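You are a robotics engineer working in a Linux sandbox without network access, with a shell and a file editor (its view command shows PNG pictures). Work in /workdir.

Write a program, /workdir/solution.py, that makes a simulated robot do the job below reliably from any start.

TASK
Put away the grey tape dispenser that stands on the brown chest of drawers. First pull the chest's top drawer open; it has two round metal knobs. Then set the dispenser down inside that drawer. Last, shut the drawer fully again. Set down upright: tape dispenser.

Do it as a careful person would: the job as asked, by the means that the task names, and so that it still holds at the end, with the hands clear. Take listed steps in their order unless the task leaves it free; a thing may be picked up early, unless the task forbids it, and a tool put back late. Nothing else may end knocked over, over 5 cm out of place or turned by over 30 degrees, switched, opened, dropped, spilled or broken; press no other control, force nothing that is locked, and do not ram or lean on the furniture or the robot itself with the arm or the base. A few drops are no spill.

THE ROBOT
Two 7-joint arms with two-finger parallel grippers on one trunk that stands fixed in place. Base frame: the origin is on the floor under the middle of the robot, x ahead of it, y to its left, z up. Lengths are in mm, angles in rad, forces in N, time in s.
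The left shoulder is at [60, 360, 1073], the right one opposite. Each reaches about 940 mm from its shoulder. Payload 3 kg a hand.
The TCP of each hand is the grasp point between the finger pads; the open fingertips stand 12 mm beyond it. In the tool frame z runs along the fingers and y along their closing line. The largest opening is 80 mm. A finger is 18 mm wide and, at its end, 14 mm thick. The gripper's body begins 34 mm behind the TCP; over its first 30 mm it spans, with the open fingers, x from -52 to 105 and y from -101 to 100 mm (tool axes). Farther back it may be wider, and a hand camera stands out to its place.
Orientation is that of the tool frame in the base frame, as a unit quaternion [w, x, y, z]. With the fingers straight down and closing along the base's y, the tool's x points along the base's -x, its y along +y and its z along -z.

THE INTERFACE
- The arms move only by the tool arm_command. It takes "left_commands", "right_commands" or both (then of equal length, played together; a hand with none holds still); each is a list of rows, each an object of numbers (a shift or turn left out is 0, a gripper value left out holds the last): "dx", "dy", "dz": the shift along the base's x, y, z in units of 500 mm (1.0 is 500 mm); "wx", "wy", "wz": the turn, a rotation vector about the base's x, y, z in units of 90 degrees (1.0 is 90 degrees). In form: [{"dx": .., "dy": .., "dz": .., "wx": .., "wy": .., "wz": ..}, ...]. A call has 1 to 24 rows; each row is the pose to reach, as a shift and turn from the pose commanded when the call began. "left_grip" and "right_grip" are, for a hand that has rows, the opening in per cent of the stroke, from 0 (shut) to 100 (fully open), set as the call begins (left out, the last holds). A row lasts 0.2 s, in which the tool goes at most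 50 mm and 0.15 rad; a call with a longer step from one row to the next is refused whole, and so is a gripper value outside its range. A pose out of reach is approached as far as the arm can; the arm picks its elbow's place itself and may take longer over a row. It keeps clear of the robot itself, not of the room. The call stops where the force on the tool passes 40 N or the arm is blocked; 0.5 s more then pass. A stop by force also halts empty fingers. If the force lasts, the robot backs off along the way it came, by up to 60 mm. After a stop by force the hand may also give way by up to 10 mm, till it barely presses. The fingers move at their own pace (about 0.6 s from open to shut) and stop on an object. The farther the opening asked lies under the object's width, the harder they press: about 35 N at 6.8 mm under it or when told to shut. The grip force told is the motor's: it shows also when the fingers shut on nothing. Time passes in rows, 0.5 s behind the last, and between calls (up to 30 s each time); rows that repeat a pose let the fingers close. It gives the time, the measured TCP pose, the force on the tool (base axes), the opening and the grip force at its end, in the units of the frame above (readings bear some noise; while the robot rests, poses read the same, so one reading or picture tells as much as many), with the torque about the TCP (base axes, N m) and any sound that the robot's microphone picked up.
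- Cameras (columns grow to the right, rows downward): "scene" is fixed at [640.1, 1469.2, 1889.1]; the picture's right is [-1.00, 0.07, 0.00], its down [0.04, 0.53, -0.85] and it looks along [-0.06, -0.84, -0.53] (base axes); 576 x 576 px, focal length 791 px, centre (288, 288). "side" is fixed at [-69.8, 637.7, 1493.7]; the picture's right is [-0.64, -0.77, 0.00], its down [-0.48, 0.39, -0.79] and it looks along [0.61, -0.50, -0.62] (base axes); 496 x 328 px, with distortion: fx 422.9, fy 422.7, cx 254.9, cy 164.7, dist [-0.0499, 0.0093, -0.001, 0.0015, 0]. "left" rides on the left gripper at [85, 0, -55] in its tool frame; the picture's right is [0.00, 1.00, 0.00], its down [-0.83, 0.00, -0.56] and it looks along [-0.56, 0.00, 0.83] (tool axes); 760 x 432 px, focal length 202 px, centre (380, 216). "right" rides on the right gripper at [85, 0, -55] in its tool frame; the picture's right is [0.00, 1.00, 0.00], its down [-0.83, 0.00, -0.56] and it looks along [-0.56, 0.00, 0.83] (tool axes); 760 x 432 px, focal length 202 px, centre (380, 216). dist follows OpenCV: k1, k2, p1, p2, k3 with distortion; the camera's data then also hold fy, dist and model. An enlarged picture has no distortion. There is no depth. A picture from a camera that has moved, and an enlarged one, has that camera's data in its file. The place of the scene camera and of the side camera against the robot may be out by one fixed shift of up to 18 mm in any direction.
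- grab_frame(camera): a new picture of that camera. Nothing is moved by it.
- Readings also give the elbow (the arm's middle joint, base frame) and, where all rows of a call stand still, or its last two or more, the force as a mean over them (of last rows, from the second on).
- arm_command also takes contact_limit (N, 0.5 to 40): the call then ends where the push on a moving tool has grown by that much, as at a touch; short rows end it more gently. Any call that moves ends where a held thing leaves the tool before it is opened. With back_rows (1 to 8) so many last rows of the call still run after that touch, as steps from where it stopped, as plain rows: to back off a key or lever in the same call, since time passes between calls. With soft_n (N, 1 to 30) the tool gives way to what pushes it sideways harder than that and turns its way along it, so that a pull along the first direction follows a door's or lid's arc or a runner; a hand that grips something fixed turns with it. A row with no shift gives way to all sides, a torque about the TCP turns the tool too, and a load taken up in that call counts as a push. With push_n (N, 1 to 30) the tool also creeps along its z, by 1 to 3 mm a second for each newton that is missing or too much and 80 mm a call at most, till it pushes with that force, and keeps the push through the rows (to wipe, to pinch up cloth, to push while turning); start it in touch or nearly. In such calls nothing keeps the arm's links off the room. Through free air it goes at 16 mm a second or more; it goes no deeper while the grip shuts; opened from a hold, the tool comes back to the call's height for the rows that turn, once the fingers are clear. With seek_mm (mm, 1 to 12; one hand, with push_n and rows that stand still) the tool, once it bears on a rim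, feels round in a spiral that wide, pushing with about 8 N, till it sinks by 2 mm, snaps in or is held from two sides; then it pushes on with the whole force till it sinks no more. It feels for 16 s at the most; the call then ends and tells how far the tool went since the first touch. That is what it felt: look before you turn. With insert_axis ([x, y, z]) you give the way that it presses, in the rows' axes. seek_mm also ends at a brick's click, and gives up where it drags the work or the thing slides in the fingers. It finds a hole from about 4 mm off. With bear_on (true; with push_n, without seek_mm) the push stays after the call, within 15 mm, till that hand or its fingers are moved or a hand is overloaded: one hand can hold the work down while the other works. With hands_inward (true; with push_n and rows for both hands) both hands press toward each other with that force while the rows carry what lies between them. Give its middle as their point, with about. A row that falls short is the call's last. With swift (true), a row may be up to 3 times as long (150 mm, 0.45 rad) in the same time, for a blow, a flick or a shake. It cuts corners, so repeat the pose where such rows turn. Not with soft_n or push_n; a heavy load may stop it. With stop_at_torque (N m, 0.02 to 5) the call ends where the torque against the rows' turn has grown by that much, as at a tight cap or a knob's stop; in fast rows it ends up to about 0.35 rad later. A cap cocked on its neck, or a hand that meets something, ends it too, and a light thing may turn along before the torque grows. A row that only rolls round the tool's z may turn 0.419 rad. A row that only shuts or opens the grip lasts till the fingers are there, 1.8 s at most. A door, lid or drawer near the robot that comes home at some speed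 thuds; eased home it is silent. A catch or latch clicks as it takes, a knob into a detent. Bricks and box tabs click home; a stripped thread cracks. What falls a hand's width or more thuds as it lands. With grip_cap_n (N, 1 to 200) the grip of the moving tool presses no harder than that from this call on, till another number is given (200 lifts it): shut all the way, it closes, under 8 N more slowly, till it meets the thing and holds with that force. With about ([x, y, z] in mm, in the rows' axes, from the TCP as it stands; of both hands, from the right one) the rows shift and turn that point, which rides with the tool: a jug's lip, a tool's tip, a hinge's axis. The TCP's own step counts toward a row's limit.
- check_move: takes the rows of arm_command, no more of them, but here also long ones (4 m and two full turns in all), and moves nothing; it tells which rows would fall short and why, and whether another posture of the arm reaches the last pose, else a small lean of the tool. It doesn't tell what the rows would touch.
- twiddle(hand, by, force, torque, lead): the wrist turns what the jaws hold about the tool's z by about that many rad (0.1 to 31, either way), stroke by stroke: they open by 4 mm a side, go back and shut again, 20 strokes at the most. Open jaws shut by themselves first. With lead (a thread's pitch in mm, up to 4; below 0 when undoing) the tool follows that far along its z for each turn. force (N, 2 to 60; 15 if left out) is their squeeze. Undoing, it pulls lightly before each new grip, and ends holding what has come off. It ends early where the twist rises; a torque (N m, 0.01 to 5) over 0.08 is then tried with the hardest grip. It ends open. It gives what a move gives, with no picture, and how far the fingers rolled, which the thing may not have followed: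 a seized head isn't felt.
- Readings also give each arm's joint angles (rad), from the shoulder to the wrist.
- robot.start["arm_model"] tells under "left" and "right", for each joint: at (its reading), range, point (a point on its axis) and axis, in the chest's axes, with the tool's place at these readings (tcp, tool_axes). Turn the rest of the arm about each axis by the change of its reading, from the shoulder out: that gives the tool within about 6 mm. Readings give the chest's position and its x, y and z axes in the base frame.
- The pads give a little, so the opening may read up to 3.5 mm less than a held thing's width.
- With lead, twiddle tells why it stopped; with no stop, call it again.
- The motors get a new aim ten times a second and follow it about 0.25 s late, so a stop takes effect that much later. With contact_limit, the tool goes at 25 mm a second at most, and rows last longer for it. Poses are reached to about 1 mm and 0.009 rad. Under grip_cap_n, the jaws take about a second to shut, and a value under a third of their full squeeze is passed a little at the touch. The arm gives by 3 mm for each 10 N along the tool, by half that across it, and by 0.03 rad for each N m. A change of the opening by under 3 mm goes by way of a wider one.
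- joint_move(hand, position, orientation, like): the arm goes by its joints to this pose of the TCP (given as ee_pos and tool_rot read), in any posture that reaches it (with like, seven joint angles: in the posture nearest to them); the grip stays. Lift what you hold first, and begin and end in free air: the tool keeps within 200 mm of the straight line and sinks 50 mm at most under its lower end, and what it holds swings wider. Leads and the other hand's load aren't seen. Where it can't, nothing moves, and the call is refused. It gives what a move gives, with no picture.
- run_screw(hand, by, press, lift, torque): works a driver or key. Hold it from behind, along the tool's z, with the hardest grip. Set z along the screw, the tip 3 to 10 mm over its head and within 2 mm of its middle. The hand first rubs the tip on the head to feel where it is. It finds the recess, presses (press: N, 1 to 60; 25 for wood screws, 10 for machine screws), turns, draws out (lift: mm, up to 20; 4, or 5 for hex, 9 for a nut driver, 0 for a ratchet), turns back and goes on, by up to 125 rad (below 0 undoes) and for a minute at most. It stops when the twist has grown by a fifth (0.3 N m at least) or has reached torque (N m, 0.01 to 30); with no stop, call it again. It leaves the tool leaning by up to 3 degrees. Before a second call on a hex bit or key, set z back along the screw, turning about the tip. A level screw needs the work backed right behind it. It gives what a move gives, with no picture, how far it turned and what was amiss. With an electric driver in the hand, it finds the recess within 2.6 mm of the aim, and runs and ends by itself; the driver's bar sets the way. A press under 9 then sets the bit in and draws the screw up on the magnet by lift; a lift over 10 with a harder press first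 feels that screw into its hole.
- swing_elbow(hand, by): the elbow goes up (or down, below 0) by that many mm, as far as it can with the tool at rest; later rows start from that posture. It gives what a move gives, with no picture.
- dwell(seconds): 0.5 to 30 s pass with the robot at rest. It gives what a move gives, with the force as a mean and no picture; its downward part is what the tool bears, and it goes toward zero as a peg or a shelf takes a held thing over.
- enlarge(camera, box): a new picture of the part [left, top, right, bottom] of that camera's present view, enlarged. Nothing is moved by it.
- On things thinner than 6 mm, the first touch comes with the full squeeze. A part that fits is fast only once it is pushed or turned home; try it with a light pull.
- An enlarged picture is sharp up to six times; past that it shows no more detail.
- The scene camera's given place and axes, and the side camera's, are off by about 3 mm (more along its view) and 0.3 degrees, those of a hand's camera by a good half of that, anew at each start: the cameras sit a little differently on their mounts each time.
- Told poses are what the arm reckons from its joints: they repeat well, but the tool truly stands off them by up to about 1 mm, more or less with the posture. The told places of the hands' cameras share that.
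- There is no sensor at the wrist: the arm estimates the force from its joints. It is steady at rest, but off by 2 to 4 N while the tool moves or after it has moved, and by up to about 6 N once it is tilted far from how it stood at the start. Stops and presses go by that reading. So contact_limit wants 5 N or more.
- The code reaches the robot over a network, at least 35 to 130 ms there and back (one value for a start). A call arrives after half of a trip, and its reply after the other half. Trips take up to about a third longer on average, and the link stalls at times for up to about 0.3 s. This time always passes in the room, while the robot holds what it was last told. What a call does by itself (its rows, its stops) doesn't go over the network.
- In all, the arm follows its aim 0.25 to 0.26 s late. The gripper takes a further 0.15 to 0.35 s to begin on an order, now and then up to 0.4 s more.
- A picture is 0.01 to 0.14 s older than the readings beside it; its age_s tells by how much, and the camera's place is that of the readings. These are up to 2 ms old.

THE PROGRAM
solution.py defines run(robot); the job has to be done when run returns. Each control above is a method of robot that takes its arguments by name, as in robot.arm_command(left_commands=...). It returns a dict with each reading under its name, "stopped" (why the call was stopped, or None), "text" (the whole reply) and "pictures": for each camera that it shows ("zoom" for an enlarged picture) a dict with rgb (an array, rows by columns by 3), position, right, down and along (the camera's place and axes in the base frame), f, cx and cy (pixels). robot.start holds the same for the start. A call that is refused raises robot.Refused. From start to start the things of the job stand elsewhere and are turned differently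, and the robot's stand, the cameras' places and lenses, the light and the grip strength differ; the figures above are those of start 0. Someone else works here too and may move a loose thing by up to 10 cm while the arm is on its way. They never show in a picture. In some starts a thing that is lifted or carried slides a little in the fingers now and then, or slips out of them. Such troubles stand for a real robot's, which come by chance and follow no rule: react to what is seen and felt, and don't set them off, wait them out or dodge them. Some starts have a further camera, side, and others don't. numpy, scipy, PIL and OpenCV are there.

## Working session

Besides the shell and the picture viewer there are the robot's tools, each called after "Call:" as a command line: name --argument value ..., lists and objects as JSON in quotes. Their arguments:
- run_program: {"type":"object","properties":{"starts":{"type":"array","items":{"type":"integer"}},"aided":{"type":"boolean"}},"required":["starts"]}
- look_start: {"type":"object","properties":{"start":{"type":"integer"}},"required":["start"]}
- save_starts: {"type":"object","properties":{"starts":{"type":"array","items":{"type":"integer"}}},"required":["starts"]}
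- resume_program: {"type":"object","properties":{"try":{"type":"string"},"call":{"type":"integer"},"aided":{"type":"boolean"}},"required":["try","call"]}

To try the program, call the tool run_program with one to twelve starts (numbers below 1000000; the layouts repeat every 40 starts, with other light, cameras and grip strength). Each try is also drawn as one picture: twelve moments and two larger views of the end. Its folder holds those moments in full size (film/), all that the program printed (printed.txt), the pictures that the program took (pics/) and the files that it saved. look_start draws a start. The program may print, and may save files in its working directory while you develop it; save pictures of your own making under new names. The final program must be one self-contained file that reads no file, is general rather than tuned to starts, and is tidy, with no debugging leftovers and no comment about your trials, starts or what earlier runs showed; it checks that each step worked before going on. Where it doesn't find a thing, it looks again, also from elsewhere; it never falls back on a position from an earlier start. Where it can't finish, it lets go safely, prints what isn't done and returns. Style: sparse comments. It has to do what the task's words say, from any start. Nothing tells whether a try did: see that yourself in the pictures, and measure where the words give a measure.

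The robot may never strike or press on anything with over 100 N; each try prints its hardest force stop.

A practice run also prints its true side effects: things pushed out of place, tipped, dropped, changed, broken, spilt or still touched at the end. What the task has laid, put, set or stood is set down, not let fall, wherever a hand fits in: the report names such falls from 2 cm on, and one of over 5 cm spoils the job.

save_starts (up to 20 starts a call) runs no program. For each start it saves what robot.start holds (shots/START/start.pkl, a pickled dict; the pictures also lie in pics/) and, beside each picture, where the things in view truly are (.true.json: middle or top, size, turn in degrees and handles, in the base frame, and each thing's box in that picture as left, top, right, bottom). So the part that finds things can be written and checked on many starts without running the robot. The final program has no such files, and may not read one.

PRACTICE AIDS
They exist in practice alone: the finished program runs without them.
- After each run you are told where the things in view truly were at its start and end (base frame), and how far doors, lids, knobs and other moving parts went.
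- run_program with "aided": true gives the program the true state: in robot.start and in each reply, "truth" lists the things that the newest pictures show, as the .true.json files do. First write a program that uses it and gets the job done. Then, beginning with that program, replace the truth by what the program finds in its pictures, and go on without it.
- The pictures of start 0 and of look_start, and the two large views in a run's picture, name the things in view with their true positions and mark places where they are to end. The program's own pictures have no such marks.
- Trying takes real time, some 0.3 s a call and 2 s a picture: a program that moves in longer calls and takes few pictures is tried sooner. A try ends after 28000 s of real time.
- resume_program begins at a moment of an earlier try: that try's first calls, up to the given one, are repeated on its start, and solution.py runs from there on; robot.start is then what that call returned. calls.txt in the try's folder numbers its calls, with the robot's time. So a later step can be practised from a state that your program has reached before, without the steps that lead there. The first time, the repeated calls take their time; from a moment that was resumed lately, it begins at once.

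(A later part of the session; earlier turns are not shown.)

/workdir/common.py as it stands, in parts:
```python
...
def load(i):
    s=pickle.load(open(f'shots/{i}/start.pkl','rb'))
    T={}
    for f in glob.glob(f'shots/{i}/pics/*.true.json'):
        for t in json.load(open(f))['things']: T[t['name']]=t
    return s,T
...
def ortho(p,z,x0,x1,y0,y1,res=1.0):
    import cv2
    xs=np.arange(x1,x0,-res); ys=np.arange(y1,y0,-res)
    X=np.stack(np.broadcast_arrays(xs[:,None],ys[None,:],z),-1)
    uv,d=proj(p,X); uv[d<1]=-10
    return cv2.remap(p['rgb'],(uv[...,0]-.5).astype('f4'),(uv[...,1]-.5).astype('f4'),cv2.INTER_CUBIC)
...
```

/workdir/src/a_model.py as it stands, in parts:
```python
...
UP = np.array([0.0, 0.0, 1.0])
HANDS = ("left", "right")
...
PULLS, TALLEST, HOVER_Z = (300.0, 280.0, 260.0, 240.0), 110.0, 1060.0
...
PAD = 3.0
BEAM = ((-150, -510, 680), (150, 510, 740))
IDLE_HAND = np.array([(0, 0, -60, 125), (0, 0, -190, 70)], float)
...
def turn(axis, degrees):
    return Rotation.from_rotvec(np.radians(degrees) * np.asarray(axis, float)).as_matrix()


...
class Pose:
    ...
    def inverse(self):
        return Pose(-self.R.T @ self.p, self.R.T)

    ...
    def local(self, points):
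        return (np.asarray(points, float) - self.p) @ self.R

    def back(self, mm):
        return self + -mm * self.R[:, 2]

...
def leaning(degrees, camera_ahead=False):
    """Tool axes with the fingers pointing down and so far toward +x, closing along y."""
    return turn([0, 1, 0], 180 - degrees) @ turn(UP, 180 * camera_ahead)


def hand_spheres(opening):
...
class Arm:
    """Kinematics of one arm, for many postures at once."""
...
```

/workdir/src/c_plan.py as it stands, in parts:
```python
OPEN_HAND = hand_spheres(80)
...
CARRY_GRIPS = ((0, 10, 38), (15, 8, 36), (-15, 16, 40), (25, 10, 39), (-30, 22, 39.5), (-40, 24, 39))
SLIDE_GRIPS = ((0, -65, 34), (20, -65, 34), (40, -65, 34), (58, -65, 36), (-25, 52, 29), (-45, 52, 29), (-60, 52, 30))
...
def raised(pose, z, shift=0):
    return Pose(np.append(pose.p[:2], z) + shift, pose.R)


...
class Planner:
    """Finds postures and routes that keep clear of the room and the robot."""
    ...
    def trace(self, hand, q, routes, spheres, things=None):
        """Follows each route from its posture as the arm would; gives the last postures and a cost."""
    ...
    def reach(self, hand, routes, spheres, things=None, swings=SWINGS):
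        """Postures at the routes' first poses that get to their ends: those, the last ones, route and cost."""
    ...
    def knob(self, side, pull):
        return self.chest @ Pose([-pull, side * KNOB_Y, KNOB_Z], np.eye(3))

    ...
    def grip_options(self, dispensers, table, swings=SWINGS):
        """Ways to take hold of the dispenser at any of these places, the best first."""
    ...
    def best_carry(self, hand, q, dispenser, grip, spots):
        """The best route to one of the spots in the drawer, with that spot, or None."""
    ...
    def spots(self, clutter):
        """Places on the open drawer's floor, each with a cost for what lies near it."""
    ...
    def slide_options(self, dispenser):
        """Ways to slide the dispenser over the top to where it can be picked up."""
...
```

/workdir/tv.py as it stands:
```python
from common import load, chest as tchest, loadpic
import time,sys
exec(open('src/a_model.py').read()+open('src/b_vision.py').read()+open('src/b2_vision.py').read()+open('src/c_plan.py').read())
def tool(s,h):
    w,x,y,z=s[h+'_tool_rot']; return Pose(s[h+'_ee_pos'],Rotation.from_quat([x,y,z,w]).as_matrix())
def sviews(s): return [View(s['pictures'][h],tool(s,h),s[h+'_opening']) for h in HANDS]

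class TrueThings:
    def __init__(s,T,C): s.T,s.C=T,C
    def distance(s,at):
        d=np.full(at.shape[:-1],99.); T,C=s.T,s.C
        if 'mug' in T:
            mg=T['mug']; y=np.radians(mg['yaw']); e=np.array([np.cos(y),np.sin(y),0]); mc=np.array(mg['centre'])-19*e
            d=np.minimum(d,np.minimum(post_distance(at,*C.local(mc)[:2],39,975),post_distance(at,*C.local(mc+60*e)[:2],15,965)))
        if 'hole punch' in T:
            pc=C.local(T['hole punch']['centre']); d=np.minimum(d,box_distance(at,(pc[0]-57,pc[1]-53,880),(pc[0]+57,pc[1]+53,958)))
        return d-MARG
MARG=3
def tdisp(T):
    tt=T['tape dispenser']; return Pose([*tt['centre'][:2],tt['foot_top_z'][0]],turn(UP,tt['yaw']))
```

```bash
cd /workdir; cat > t6.py <<'E'
exec(open('tv.py').read())
for i in map(int,sys.argv[1:]):
    s,T=load(i); C=Pose(*tchest(T)); t=time.time()
    P=Planner({h:Arm(s,h) for h in HANDS},C); P.things=TrueThings(T,C); P.pull=240 if C.p[0]<540 and C.p[1]>-100 else 290
    D=tdisp(T); spots=P.spots(lambda p:0); out=f'{i} n={len(spots)}'
    for k in range(3):
        o=P.grip_options([D],CARRY_GRIPS); done=False
        for cost,hand,hover,q,_,grip in o[:6]:
            c,r=P.best_carry(hand,q,D,grip,spots)
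            if np.isfinite(c):
                e=C.inverse()@r[1]
                out+=f' carry {hand} {grip} {cost:.1f} {c:.1f} h={r[0][0].p[2]:.0f} to {e.p[:2].round()} {e.heading:.0f}'; done=True; break
        if done: break
        so=P.slide_options(D)
        if not so: out+=f' NO SLIDE ({len(o)})'; break
        e=D.inverse()@so[0][4]; out+=f' slide({len(o)}) {so[0][0]:.1f} {so[0][1]} {so[0][3]} {e.p[:2].round()} {e.heading:.0f};'; D=so[0][4]
    print(out,'%.1fs'%(time.time()-t),flush=True)
E
export OMP_NUM_THREADS=1 OPENBLAS_NUM_THREADS=1; python t6.py $(seq 0 19) > /tmp/a.txt & python t6.py $(seq 20 39) > /tmp/b.txt; wait; cat /tmp/a.txt /tmp/b.txt
```

```text
0 n=196 carry right (0, 10, 38, False) 1.3 6.9 h=966 to [-84. 210.] 30 1.5s
1 n=420 NO SLIDE (0) 1.0s
2 n=420 carry right (0, 10, 38, False) 1.3 5.3 h=966 to [-94. 210.] -30 2.7s
3 n=196 carry right (0, 10, 38, False) 1.2 6.9 h=966 to [-84. 210.] 30 1.4s
4 n=420 carry right (-40, 24, 39, True) 3.9 6.9 h=966 to [-80.  70.] -120 2.6s
5 n=420 carry left (-40, 24, 39, False) 3.8 7.7 h=966 to [-80. 210.] -120 2.5s
6 n=420 carry left (25, 10, 39, False) 2.2 6.1 h=967 to [-125.  210.] 180 2.4s
7 n=420 carry left (0, 10, 38, True) 1.0 5.3 h=966 to [-124. -140.] 30 3.1s
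8 n=420 carry right (-30, 22, 39.5, True) 2.4 8.2 h=967 to [-140.  -70.] -60 2.7s
9 n=420 slide(0) 6.8 left (0, -65, 34, True) [-65. -50.] -35; carry left (0, 10, 38, False) 1.5 5.1 h=966 to [-110.  210.] -90 4.0s
10 n=420 carry right (0, 10, 38, False) 1.6 5.4 h=966 to [-110.  210.] 30 3.0s
11 n=420 carry right (-30, 22, 39.5, True) 3.0 7.6 h=967 to [-140. -140.] -60 3.0s
12 n=420 carry right (-30, 22, 39.5, True) 2.6 6.2 h=967 to [-80.  70.] -120 2.7s
13 n=420 carry right (-40, 24, 39, True) 4.0 10.5 h=966 to [-140.  210.] -60 2.5s
14 n=420 carry right (0, 10, 38, True) 1.1 6.9 h=966 to [ -94. -210.] -120 2.8s
15 n=420 slide(15) 43.3 left (20, -65, 34, False) [-65.  50.] 0; carry left (25, 10, 39, False) 2.2 6.6 h=967 to [-125.   70.] -150 7.4s
16 n=420 carry left (25, 10, 39, False) 2.2 6.7 h=967 to [-140.   70.] -150 2.6s
17 n=420 carry right (15, 8, 36, True) 2.9 5.9 h=964 to [-94. 210.] -60 2.9s
18 n=420 slide(0) 8.7 right (40, -65, 34, True) [  0. 100.] 0; carry right (15, 8, 36, False) 1.9 4.9 h=964 to [-110.    0.] 60 4.5s
19 n=420 carry left (0, 10, 38, True) 0.9 4.9 h=966 to [-110.  -70.] 60 3.1s
20 n=196 slide(73) 5.3 right (-25, 52, 29, True) [65.  0.] -0; slide(168) 3.9 right (-15, 16, 40, True) [65.  0.] -0; slide(201) 3.0 right (0, 10, 38, True) [0. 0.] -0; 32.0s
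21 n=420 carry left (0, 10, 38, False) 1.0 5.2 h=966 to [-80. -70.] 0 2.6s
22 n=420 slide(0) 6.3 right (20, -65, 34, False) [-130.  -50.] -35; carry right (0, 10, 38, False) 1.2 6.1 h=966 to [-80. 210.] -30 4.7s
23 n=420 carry left (-40, 24, 39, False) 2.4 5.3 h=966 to [-80. 140.] -120 2.6s
24 n=196 slide(0) 3.8 right (0, -65, 34, False) [-65. -50.] -0; carry right (0, 10, 38, False) 1.3 6.6 h=966 to [-84. 210.] -30 3.7s
25 n=420 carry left (-40, 24, 39, True) 4.1 10.6 h=966 to [-140.  -70.] 60 2.2s
26 n=420 NO SLIDE (0) 0.9s
27 n=420 slide(0) 11.3 right (58, -65, 36, True) [-65.  50.] 0; carry left (0, 10, 38, True) 2.2 5.7 h=966 to [-125.  210.] 30 3.6s
28 n=420 carry left (-40, 24, 39, True) 3.2 9.6 h=966 to [-140.    0.] 60 2.3s
29 n=196 slide(237) 3.4 right (0, -65, 34, True) [0. 0.] 0; slide(237) 3.4 right (0, -65, 34, True) [0. 0.] 0; slide(237) 3.4 right (0, -65, 34, True) [0. 0.] 0; 33.2s
30 n=196 slide(82) 4.1 right (-15, 16, 40, True) [65.  0.] -0; slide(81) 3.2 right (0, 10, 38, True) [0. 0.] -0; slide(81) 3.2 right (0, 10, 38, True) [0. 0.] -0; 32.7s
31 n=420 carry left (-30, 22, 39.5, True) 2.4 9.5 h=967 to [-140.    0.] 60 2.4s
32 n=420 slide(0) 5.5 right (20, -65, 34, False) [-130.  -50.] -35; carry right (0, 10, 38, False) 1.3 5.5 h=966 to [-80.  70.] -30 4.7s
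33 n=420 carry right (0, 10, 38, True) 1.4 5.5 h=966 to [-94. 210.] -120 2.9s
34 n=196 slide(333) 3.2 right (0, 10, 38, True) [-65.   0.] -0; slide(282) 2.8 right (0, 10, 38, True) [0. 0.] -0; slide(282) 2.8 right (0, 10, 38, True) [0. 0.] -0; 30.4s
35 n=420 slide(0) 5.7 left (20, -65, 34, False) [ -65. -100.] 0; carry right (0, 10, 38, True) 1.4 4.8 h=966 to [-95.   0.] -120 5.4s
36 n=420 carry left (25, 10, 39, False) 3.1 7.7 h=967 to [-125.  210.] 180 2.6s
37 n=420 carry right (-30, 22, 39.5, True) 2.6 7.7 h=967 to [-110.  140.] -90 2.8s
38 n=420 carry right (-30, 22, 39.5, True) 2.9 7.0 h=967 to [-140. -140.] 60 2.7s
39 n=420 carry right (25, 10, 39, False) 3.0 6.0 h=967 to [-95.   0.] 60 2.9s
```

```bash
cd /workdir; cat > t7.py <<'E'
from common import *
import cv2
ims=[]
for i in (1,18,26,27,9,4,0,12):
    s,T=load(i); p=s['pictures']['scene']; p={k:(np.array(v) if isinstance(v,list) else v) for k,v in p.items()}
    im=ortho(p,740,-200,300,-600,600,1.5); im=(255*(im/255.)**.5).astype('u1')
    for x in (-100,-50,0,100,150,200): im[int((300-x)/1.5),::6]=(0,255,0)
    for y in (-510,-360,0,360,510): im[::6,int((600-y)/1.5)]=(0,255,255)
    ims.append(im)
cv2.imwrite('/tmp/o.png',np.vstack([np.hstack(ims[k:k+2]) for k in range(0,8,2)])[...,::-1])
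E
python t7.py
```

```text
(no output)
```

View /tmp/o.png

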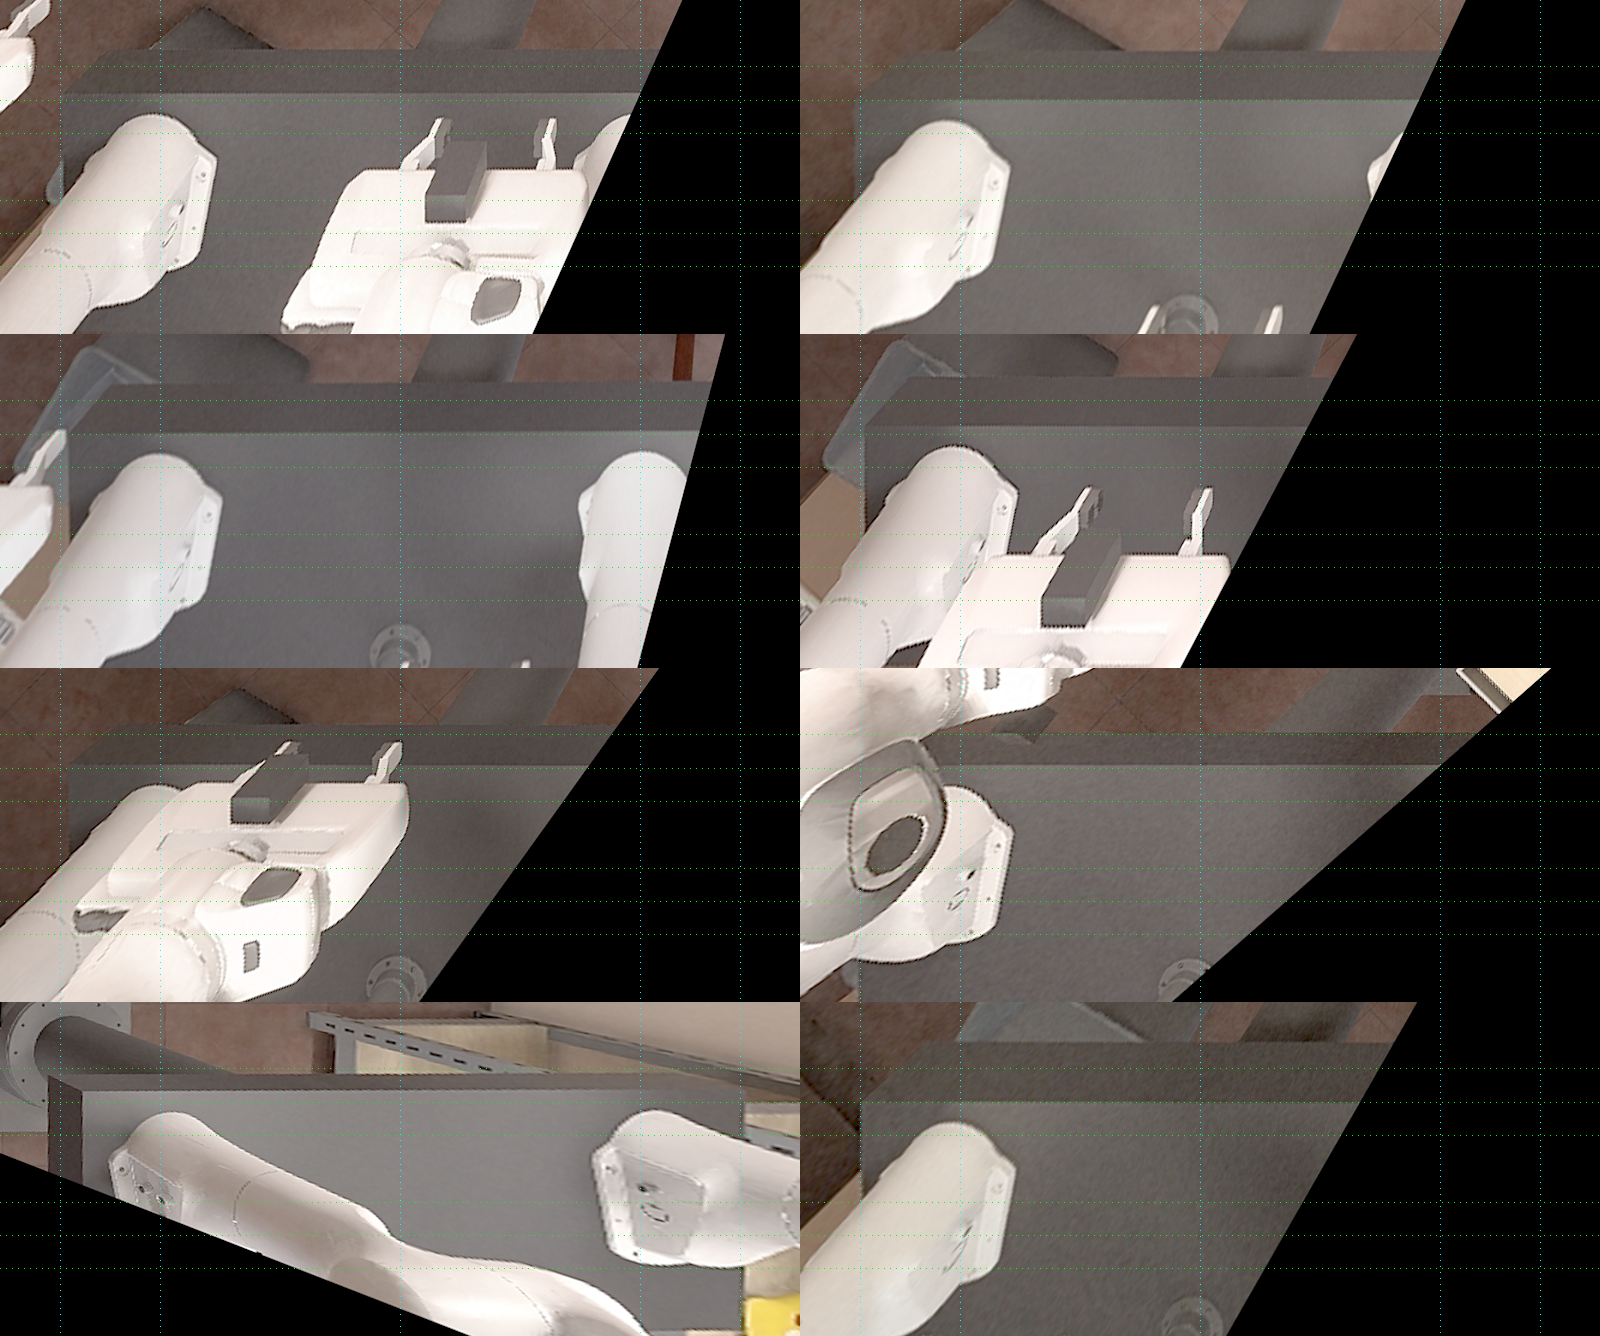

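```bash
cd /workdir; sed -i 's/BEAM = ((-150, -510, 680), (150, 510, 740))/BEAM = ((-220, -510, 680), (156, 510, 740))/' src/a_model.py
cat > t8.py <<'E'
exec(open('tv.py').read())
s,T=load(int(sys.argv[1])); C=Pose(*tchest(T))
P=Planner({h:Arm(s,h) for h in HANDS},C)
grips=list(itertools.product((1,-1),[(34,0),(36,0),(38,0),(42,0),(50,0),(65,0),(80,0),(66,1),(72,1),(80,1),(90,1)],range(-90,91,15)))
def route(knob,tf,roll):
    rolled = knob @ Pose([0, 0, 0], turn([1, 0, 0], roll))
    grip = rolled @ Pose([0, 0, 0], leaning(*tf)).back(PAD)
    entry = grip + rolled.R @ [-15, 0, 50]
    return [grip, entry, raised(entry, HOVER_Z, -30 * knob.R[:, 0])]
shut=[route(P.knob(sd,0),tf,roll) for sd,tf,roll in grips]
for hand in HANDS:
    q,hover,index,cost=P.reach(hand,shut,hand_spheres(60))
    for pull in (240,260,280,300):
        out=[[pose+-pull*C.R[:,0] for pose in shut[i]] for i in index]
        pulled,pulling=P.trace(hand,q,[r[:1] for r in out],hand_spheres(35))
        op=copy.copy(P); op.pull=pull
        lv=op.trace(hand,pulled,[r[1:2] for r in out],hand_spheres(60))[1]
        lv2=op.trace(hand,pulled,[r[1:] for r in out],hand_spheres(60))[1]
        tot=cost+pulling+lv
        print(hand,pull,np.isfinite(pulling).sum(),np.isfinite(lv).sum(),np.isfinite(lv2).sum())
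        for k in np.argsort(tot)[:4]:
            if np.isfinite(tot[k]): print('   ',grips[index[k]],cost[k].round(1),pulling[k].round(1),lv[k].round(1),lv2[k].round(1),q[k].round(1),pulled[k].round(1))
E
python t8.py 0
```

```text
left 240 209 157 99
    (1, (36, 0), 60) 1.2 1.5 1.4 1.2 [ 1.4  0.9 -0.7  2.2 -1.   0.8  1.4] [ 1.8  0.6 -0.5  2.6 -0.8  1.   1.6]
    (1, (36, 0), 60) 1.2 1.5 1.4 1.2 [ 1.5  0.9 -0.8  2.2 -0.9  0.7  1.3] [ 1.9  0.6 -0.6  2.6 -0.7  0.9  1.6]
    (1, (38, 0), 60) 0.9 1.7 1.6 1.4 [ 1.5  0.9 -0.8  2.2 -0.9  0.7  1.4] [ 1.9  0.6 -0.6  2.6 -0.8  0.9  1.6]
    (1, (38, 0), 60) 0.9 1.7 1.6 1.4 [ 1.6  1.  -0.8  2.2 -0.9  0.7  1.3] [ 2.   0.7 -0.7  2.6 -0.7  0.9  1.6]
left 260 35 33 22
    (1, (34, 0), 60) 1.6 2.1 2.0 1.9 [ 1.4  0.9 -0.7  2.1 -0.9  0.8  1.3] [ 1.8  0.6 -0.5  2.6 -0.7  1.   1.6]
    (1, (34, 0), 60) 1.6 2.1 2.1 1.9 [ 1.5  0.9 -0.8  2.2 -0.8  0.7  1.3] [ 1.9  0.6 -0.6  2.6 -0.7  1.   1.6]
    (1, (34, 0), 60) 1.6 2.3 2.2 inf [ 1.7  1.1 -0.9  2.2 -0.5  0.6  1.1] [ 2.2  0.8 -0.8  2.6 -0.4  0.8  1.4]
    (1, (34, 0), 60) 1.6 2.3 2.3 2.2 [ 1.3  0.8 -0.6  2.1 -1.   0.9  1.4] [ 1.6  0.5 -0.3  2.6 -0.8  1.1  1.7]
left 280 14 13 9
    (1, (34, 0), 45) 2.1 2.5 2.4 2.4 [ 1.5  0.8 -0.8  2.3 -0.9  0.5  1.4] [ 2.   0.5 -0.7  2.7 -0.7  0.7  1.8]
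    (1, (34, 0), 45) 2.2 2.6 2.5 2.5 [ 1.5  0.9 -0.9  2.3 -0.8  0.4  1.4] [ 2.1  0.5 -0.8  2.7 -0.7  0.7  1.7]
    (1, (34, 0), 45) 1.7 2.9 2.8 2.8 [ 1.4  0.8 -0.8  2.2 -1.   0.5  1.5] [ 1.9  0.4 -0.6  2.7 -0.8  0.8  1.8]
    (1, (34, 0), 45) 1.6 2.9 2.9 2.9 [ 1.4  0.8 -0.7  2.2 -1.   0.5  1.5] [ 1.8  0.4 -0.6  2.7 -0.8  0.8  1.8]
left 300 1 1 1
    (1, (34, 0), 30) 4.4 4.2 3.7 4.1 [-1.3 -1.3  2.2  2.3  1.1  0.2  0. ] [-0.2 -1.1  2.2  2.8  1.   0.6  0.7]
right 240 290 194 83
    (1, (66, 1), 15) 0.7 1.0 0.9 0.7 [ 1.1  0.9 -0.2  1.8 -2.   0.8 -0.2] [ 1.4  0.7 -0.   2.1 -1.7  1.1 -0.1]
    (1, (66, 1), 15) 0.7 1.0 0.9 0.7 [ 1.1  0.9 -0.1  1.8 -2.   0.8 -0.2] [ 1.3  0.7  0.1  2.1 -1.7  1.1 -0.1]
    (1, (66, 1), 15) 0.7 1.0 0.9 0.7 [ 1.   0.9 -0.   1.8 -2.   0.9 -0.2] [ 1.2  0.7  0.2  2.1 -1.8  1.2 -0.1]
    (1, (66, 1), 15) 0.7 1.0 0.9 0.7 [ 1.3  0.9 -0.4  1.8 -1.9  0.7 -0.1] [ 1.6  0.7 -0.2  2.1 -1.6  1.  -0.1]
right 260 116 109 38
    (1, (66, 1), 15) 0.7 1.0 0.9 1.3 [ 1.1  0.9 -0.2  1.8 -2.   0.8 -0.2] [ 1.4  0.7 -0.   2.1 -1.7  1.1 -0.1]
    (1, (66, 1), 15) 0.7 1.0 0.9 1.3 [ 1.1  0.9 -0.1  1.8 -2.   0.8 -0.2] [ 1.4  0.7  0.1  2.1 -1.7  1.2 -0.1]
    (1, (66, 1), 15) 0.7 1.0 0.9 1.3 [ 1.3  0.9 -0.4  1.8 -1.9  0.7 -0.1] [ 1.6  0.7 -0.2  2.1 -1.6  1.  -0.1]
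    (1, (66, 1), 15) 0.7 1.0 0.9 1.3 [ 1.   0.9 -0.   1.8 -2.   0.9 -0.2] [ 1.3  0.7  0.2  2.1 -1.7  1.2 -0.1]
right 280 29 19 0
    (1, (66, 1), 0) 0.7 2.2 2.1 inf [ 1.2  0.9 -0.3  1.7 -1.7  0.8 -0.5] [ 1.6  0.7 -0.1  2.1 -1.5  1.1 -0.4]
    (1, (66, 1), 0) 0.7 2.2 2.1 inf [ 1.1  0.9 -0.1  1.7 -1.8  0.9 -0.5] [ 1.4  0.7  0.1  2.1 -1.5  1.2 -0.4]
    (1, (66, 1), 0) 0.7 2.2 2.1 inf [ 1.3  0.9 -0.4  1.7 -1.7  0.7 -0.5] [ 1.7  0.7 -0.2  2.1 -1.4  1.  -0.4]
    (1, (66, 1), 0) 0.7 2.2 2.1 inf [ 1.   0.9 -0.   1.7 -1.9  0.9 -0.6] [ 1.3  0.7  0.2  2.1 -1.6  1.3 -0.4]
right 300 3 4 0
    (1, (34, 0), 0) 3.1 3.5 4.0 inf [ 1.8  1.4 -1.   1.7  1.1  0.4  0.4] [ 2.6  1.3 -1.1  2.2  1.1  0.5  0.9]
    (1, (34, 0), 0) 3.0 3.6 4.1 inf [ 1.9  1.4 -1.1  1.7  1.2  0.5  0.4] [ 2.6  1.3 -1.1  2.2  1.1  0.6  0.9]
    (1, (34, 0), 0) 3.8 4.0 3.3 inf [ 1.7  1.2 -0.8  1.8  0.8  0.3  0.6] [ 2.5  1.1 -1.   2.2  0.8  0.4  1.1]
```

```bash
cd /workdir; cat > t9.py <<'E'
exec(open('tv.py').read())
for i in map(int,sys.argv[1:]):
    s,T=load(i); C=Pose(*tchest(T))
    P=Planner({h:Arm(s,h) for h in HANDS},C); P.things=TrueThings(T,C); P.pull=290; D=tdisp(T)
    print(i,[ (h,D.local(a.shoulder).round()) for h,a in P.arms.items()])
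    for tab in (CARRY_GRIPS,SLIDE_GRIPS+((70,-65,36),(-70,52,30))):
      for roll in (0,5,10,15,20,25):
        out=[]
        for hand in HANDS:
            sg=-np.sign(D.local(P.arms[hand].shoulder)[1])
            ch=[(g,f) for g in tab for f in (False,True)]
            rt=[]
            for (l,x,z),f in ch:
                on=D@Pose([x,0,z],turn([1,0,0],sg*roll)@leaning(l,f)).back(PAD); rt.append([on,on.back(45)+10*UP])
            for th,nm in ((P.things,''),(type('N',(),dict(distance=lambda s,a:a[...,0]*0+99))(),'free')):
                q,last,idx,cost=P.reach(hand,rt,OPEN_HAND,th)
                best={}
                for j,k in enumerate(idx): best[ch[k]]=min(best.get(ch[k],99),cost[j])
                out+=[f"{hand[0]}{nm}:{k[0][0]}{'f'*k[1]}({v:.1f})" for k,v in best.items()]
        print('  ',roll,*out)
E
python t9.py 1 26 27
```

```text
1 [('left', array([776., 507., 193.])), ('right', array([153., 867., 193.]))]
   0
   5
   10 lfree:-40f(3.3)
   15 lfree:-40(2.7) lfree:-40f(2.9)
   20 lfree:-40(2.9) lfree:-40f(2.7)
   25 lfree:-30f(3.5) lfree:-40(3.2) lfree:-40f(3.2) r:0(3.7) r:0f(3.7) r:-15(3.1) r:-15f(3.1) r:-30(3.5) r:-30f(3.4) rfree:0(3.7) rfree:0f(3.7) rfree:-15(3.1) rfree:-15f(3.1) rfree:-30(3.5) rfree:-30f(3.4)
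   0 lfree:-45(2.1) lfree:-60(2.7)
   5 lfree:-45(2.0) lfree:-60(2.8)
   10 lfree:-25f(3.6) lfree:-45(2.4) lfree:-60(2.9)
   15 l:-25(4.4) lfree:-25(4.0) lfree:-25f(3.6) lfree:-45(2.8) lfree:-60(3.0)
   20 lfree:-25(4.1) lfree:-25f(3.7) lfree:-45(3.3) lfree:-60(3.0)
   25
26 [('left', array([948., 224., 193.])), ('right', array([467., 759., 193.]))]
   0
   5
   10 r:-40(3.3) r:-40f(3.4) rfree:-40(2.9) rfree:-40f(3.4)
   15 r:-30(3.0) r:-30f(3.0) r:-40(2.6) r:-40f(2.7) rfree:-30(2.6) rfree:-30f(2.6) rfree:-40(2.2) rfree:-40f(2.7)
   20 r:-30(2.4) r:-30f(2.4) r:-40(2.2) r:-40f(2.2) rfree:-30(2.0) rfree:-30f(2.0) rfree:-40(1.8) rfree:-40f(2.2)
   25 r:-15(2.7) r:-15f(2.6) r:-30(1.9) r:-30f(1.9) r:-40(1.9) r:-40f(2.0) rfree:-15(2.3) rfree:-15f(2.2) rfree:-30(1.5) rfree:-30f(1.5) rfree:-40(1.5) rfree:-40f(2.0)
   0 r:-60(4.2) rfree:-60(4.2)
   5 r:-45(3.1) r:-60(3.8) rfree:-45(2.7) rfree:-60(3.8)
   10 r:-25(3.3) r:-25f(3.3) r:-45(2.5) r:-60(3.5) rfree:-25(2.9) rfree:-25f(2.9) rfree:-45(2.1) rfree:-60(3.5)
   15 r:-25(2.4) r:-25f(2.4) r:-45(2.1) r:-60(3.3) rfree:-25(2.0) rfree:-25f(2.0) rfree:-45(1.7) rfree:-60(3.3)
   20 r:-25(1.9) r:-25f(1.9) r:-45(1.7) r:-60(3.2) rfree:-25(1.5) rfree:-25f(1.5) rfree:-45(1.3) rfree:-60(3.2)
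   25 r:-25(1.6) r:-25f(1.6) r:-45(1.6) r:-60(3.1) rfree:-25(1.5) rfree:-25f(1.5) rfree:-45(1.5) rfree:-60(3.1)
27 [('left', array([-141.,  815.,  193.])), ('right', array([-804.,  533.,  193.]))]
   0
   5 l:25(3.4) l:25f(3.4) lfree:25(3.0) lfree:25f(3.0)
   10 l:0(2.8) l:0f(2.8) l:15(2.4) l:15f(2.4) l:25(2.3) l:25f(2.3) lfree:0(2.4) lfree:0f(2.4) lfree:15(2.0) lfree:15f(2.0) lfree:25(1.9) lfree:25f(1.9)
   15 l:0(2.6) l:0f(2.6) l:15(1.6) l:15f(1.6) l:25(1.6) l:25f(1.6) lfree:0(1.5) lfree:0f(1.5) lfree:15(1.5) lfree:15f(1.5) lfree:-15(2.3) lfree:-15f(2.3) lfree:25(1.2) lfree:25f(1.2)
   20 l:15(1.5) l:15f(1.5) l:25(1.2) l:25f(1.1) lfree:0(1.4) lfree:0f(1.4) lfree:15(1.5) lfree:15f(1.5) lfree:-15(1.7) lfree:-15f(1.7) lfree:25(1.2) lfree:25f(1.1) lfree:-30(3.2) lfree:-30f(3.2)
   25 l:15(2.0) l:15f(1.9) l:25(1.7) l:25f(1.5) lfree:0(1.6) lfree:0f(1.6) lfree:15(2.0) lfree:15f(1.9) lfree:-15(1.7) lfree:-15f(1.7) lfree:25(1.7) lfree:25f(1.5) lfree:-30(2.8) lfree:-30f(2.8)
   0 r:58f(3.2) rfree:58f(2.8)
   5 l:20(3.2) l:20f(3.2) lfree:20(2.8) lfree:20f(2.8) r:58f(3.0) rfree:58f(2.7)
   10 l:0(2.2) l:0f(2.2) l:20(2.1) l:20f(2.1) l:40(3.4) l:40f(2.6) lfree:0(1.8) lfree:0f(1.8) lfree:20(1.7) lfree:20f(1.7) lfree:40(3.4) lfree:40f(2.2) r:58f(3.0) rfree:58f(2.8)
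   15 l:0(1.6) l:0f(1.6) l:20(1.6) l:20f(1.6) l:40(2.9) l:40f(2.1) l:58f(3.1) lfree:0(1.6) lfree:0f(1.6) lfree:20(1.6) lfree:20f(1.6) lfree:40(2.9) lfree:40f(2.1) lfree:58f(3.0) r:40(4.0) r:58f(2.9) rfree:40(4.0) rfree:58f(2.9)
   20 l:0(1.7) l:0f(1.7) l:20(1.8) l:20f(1.7) l:40(2.5) l:40f(2.1) l:58f(2.9) lfree:0(1.7) lfree:0f(1.7) lfree:20(1.8) lfree:20f(1.7) lfree:40(2.5) lfree:40f(2.1) lfree:58f(2.9) lfree:-25f(4.8) r:40(3.6) r:40f(3.7) r:58f(3.3) rfree:40(3.6) rfree:40f(3.7) rfree:58f(3.3)
   25 l:0(2.2) l:0f(2.2) l:20(2.3) l:20f(2.2) l:40(2.9) l:40f(2.3) l:58f(3.1) lfree:0(2.2) lfree:0f(2.2) lfree:20(2.3) lfree:20f(2.2) lfree:40(2.9) lfree:40f(2.3) lfree:58f(3.1) r:40(4.0) r:40f(4.1) r:58f(3.8) rfree:40(4.0) rfree:40f(4.1) rfree:58f(3.8)
```

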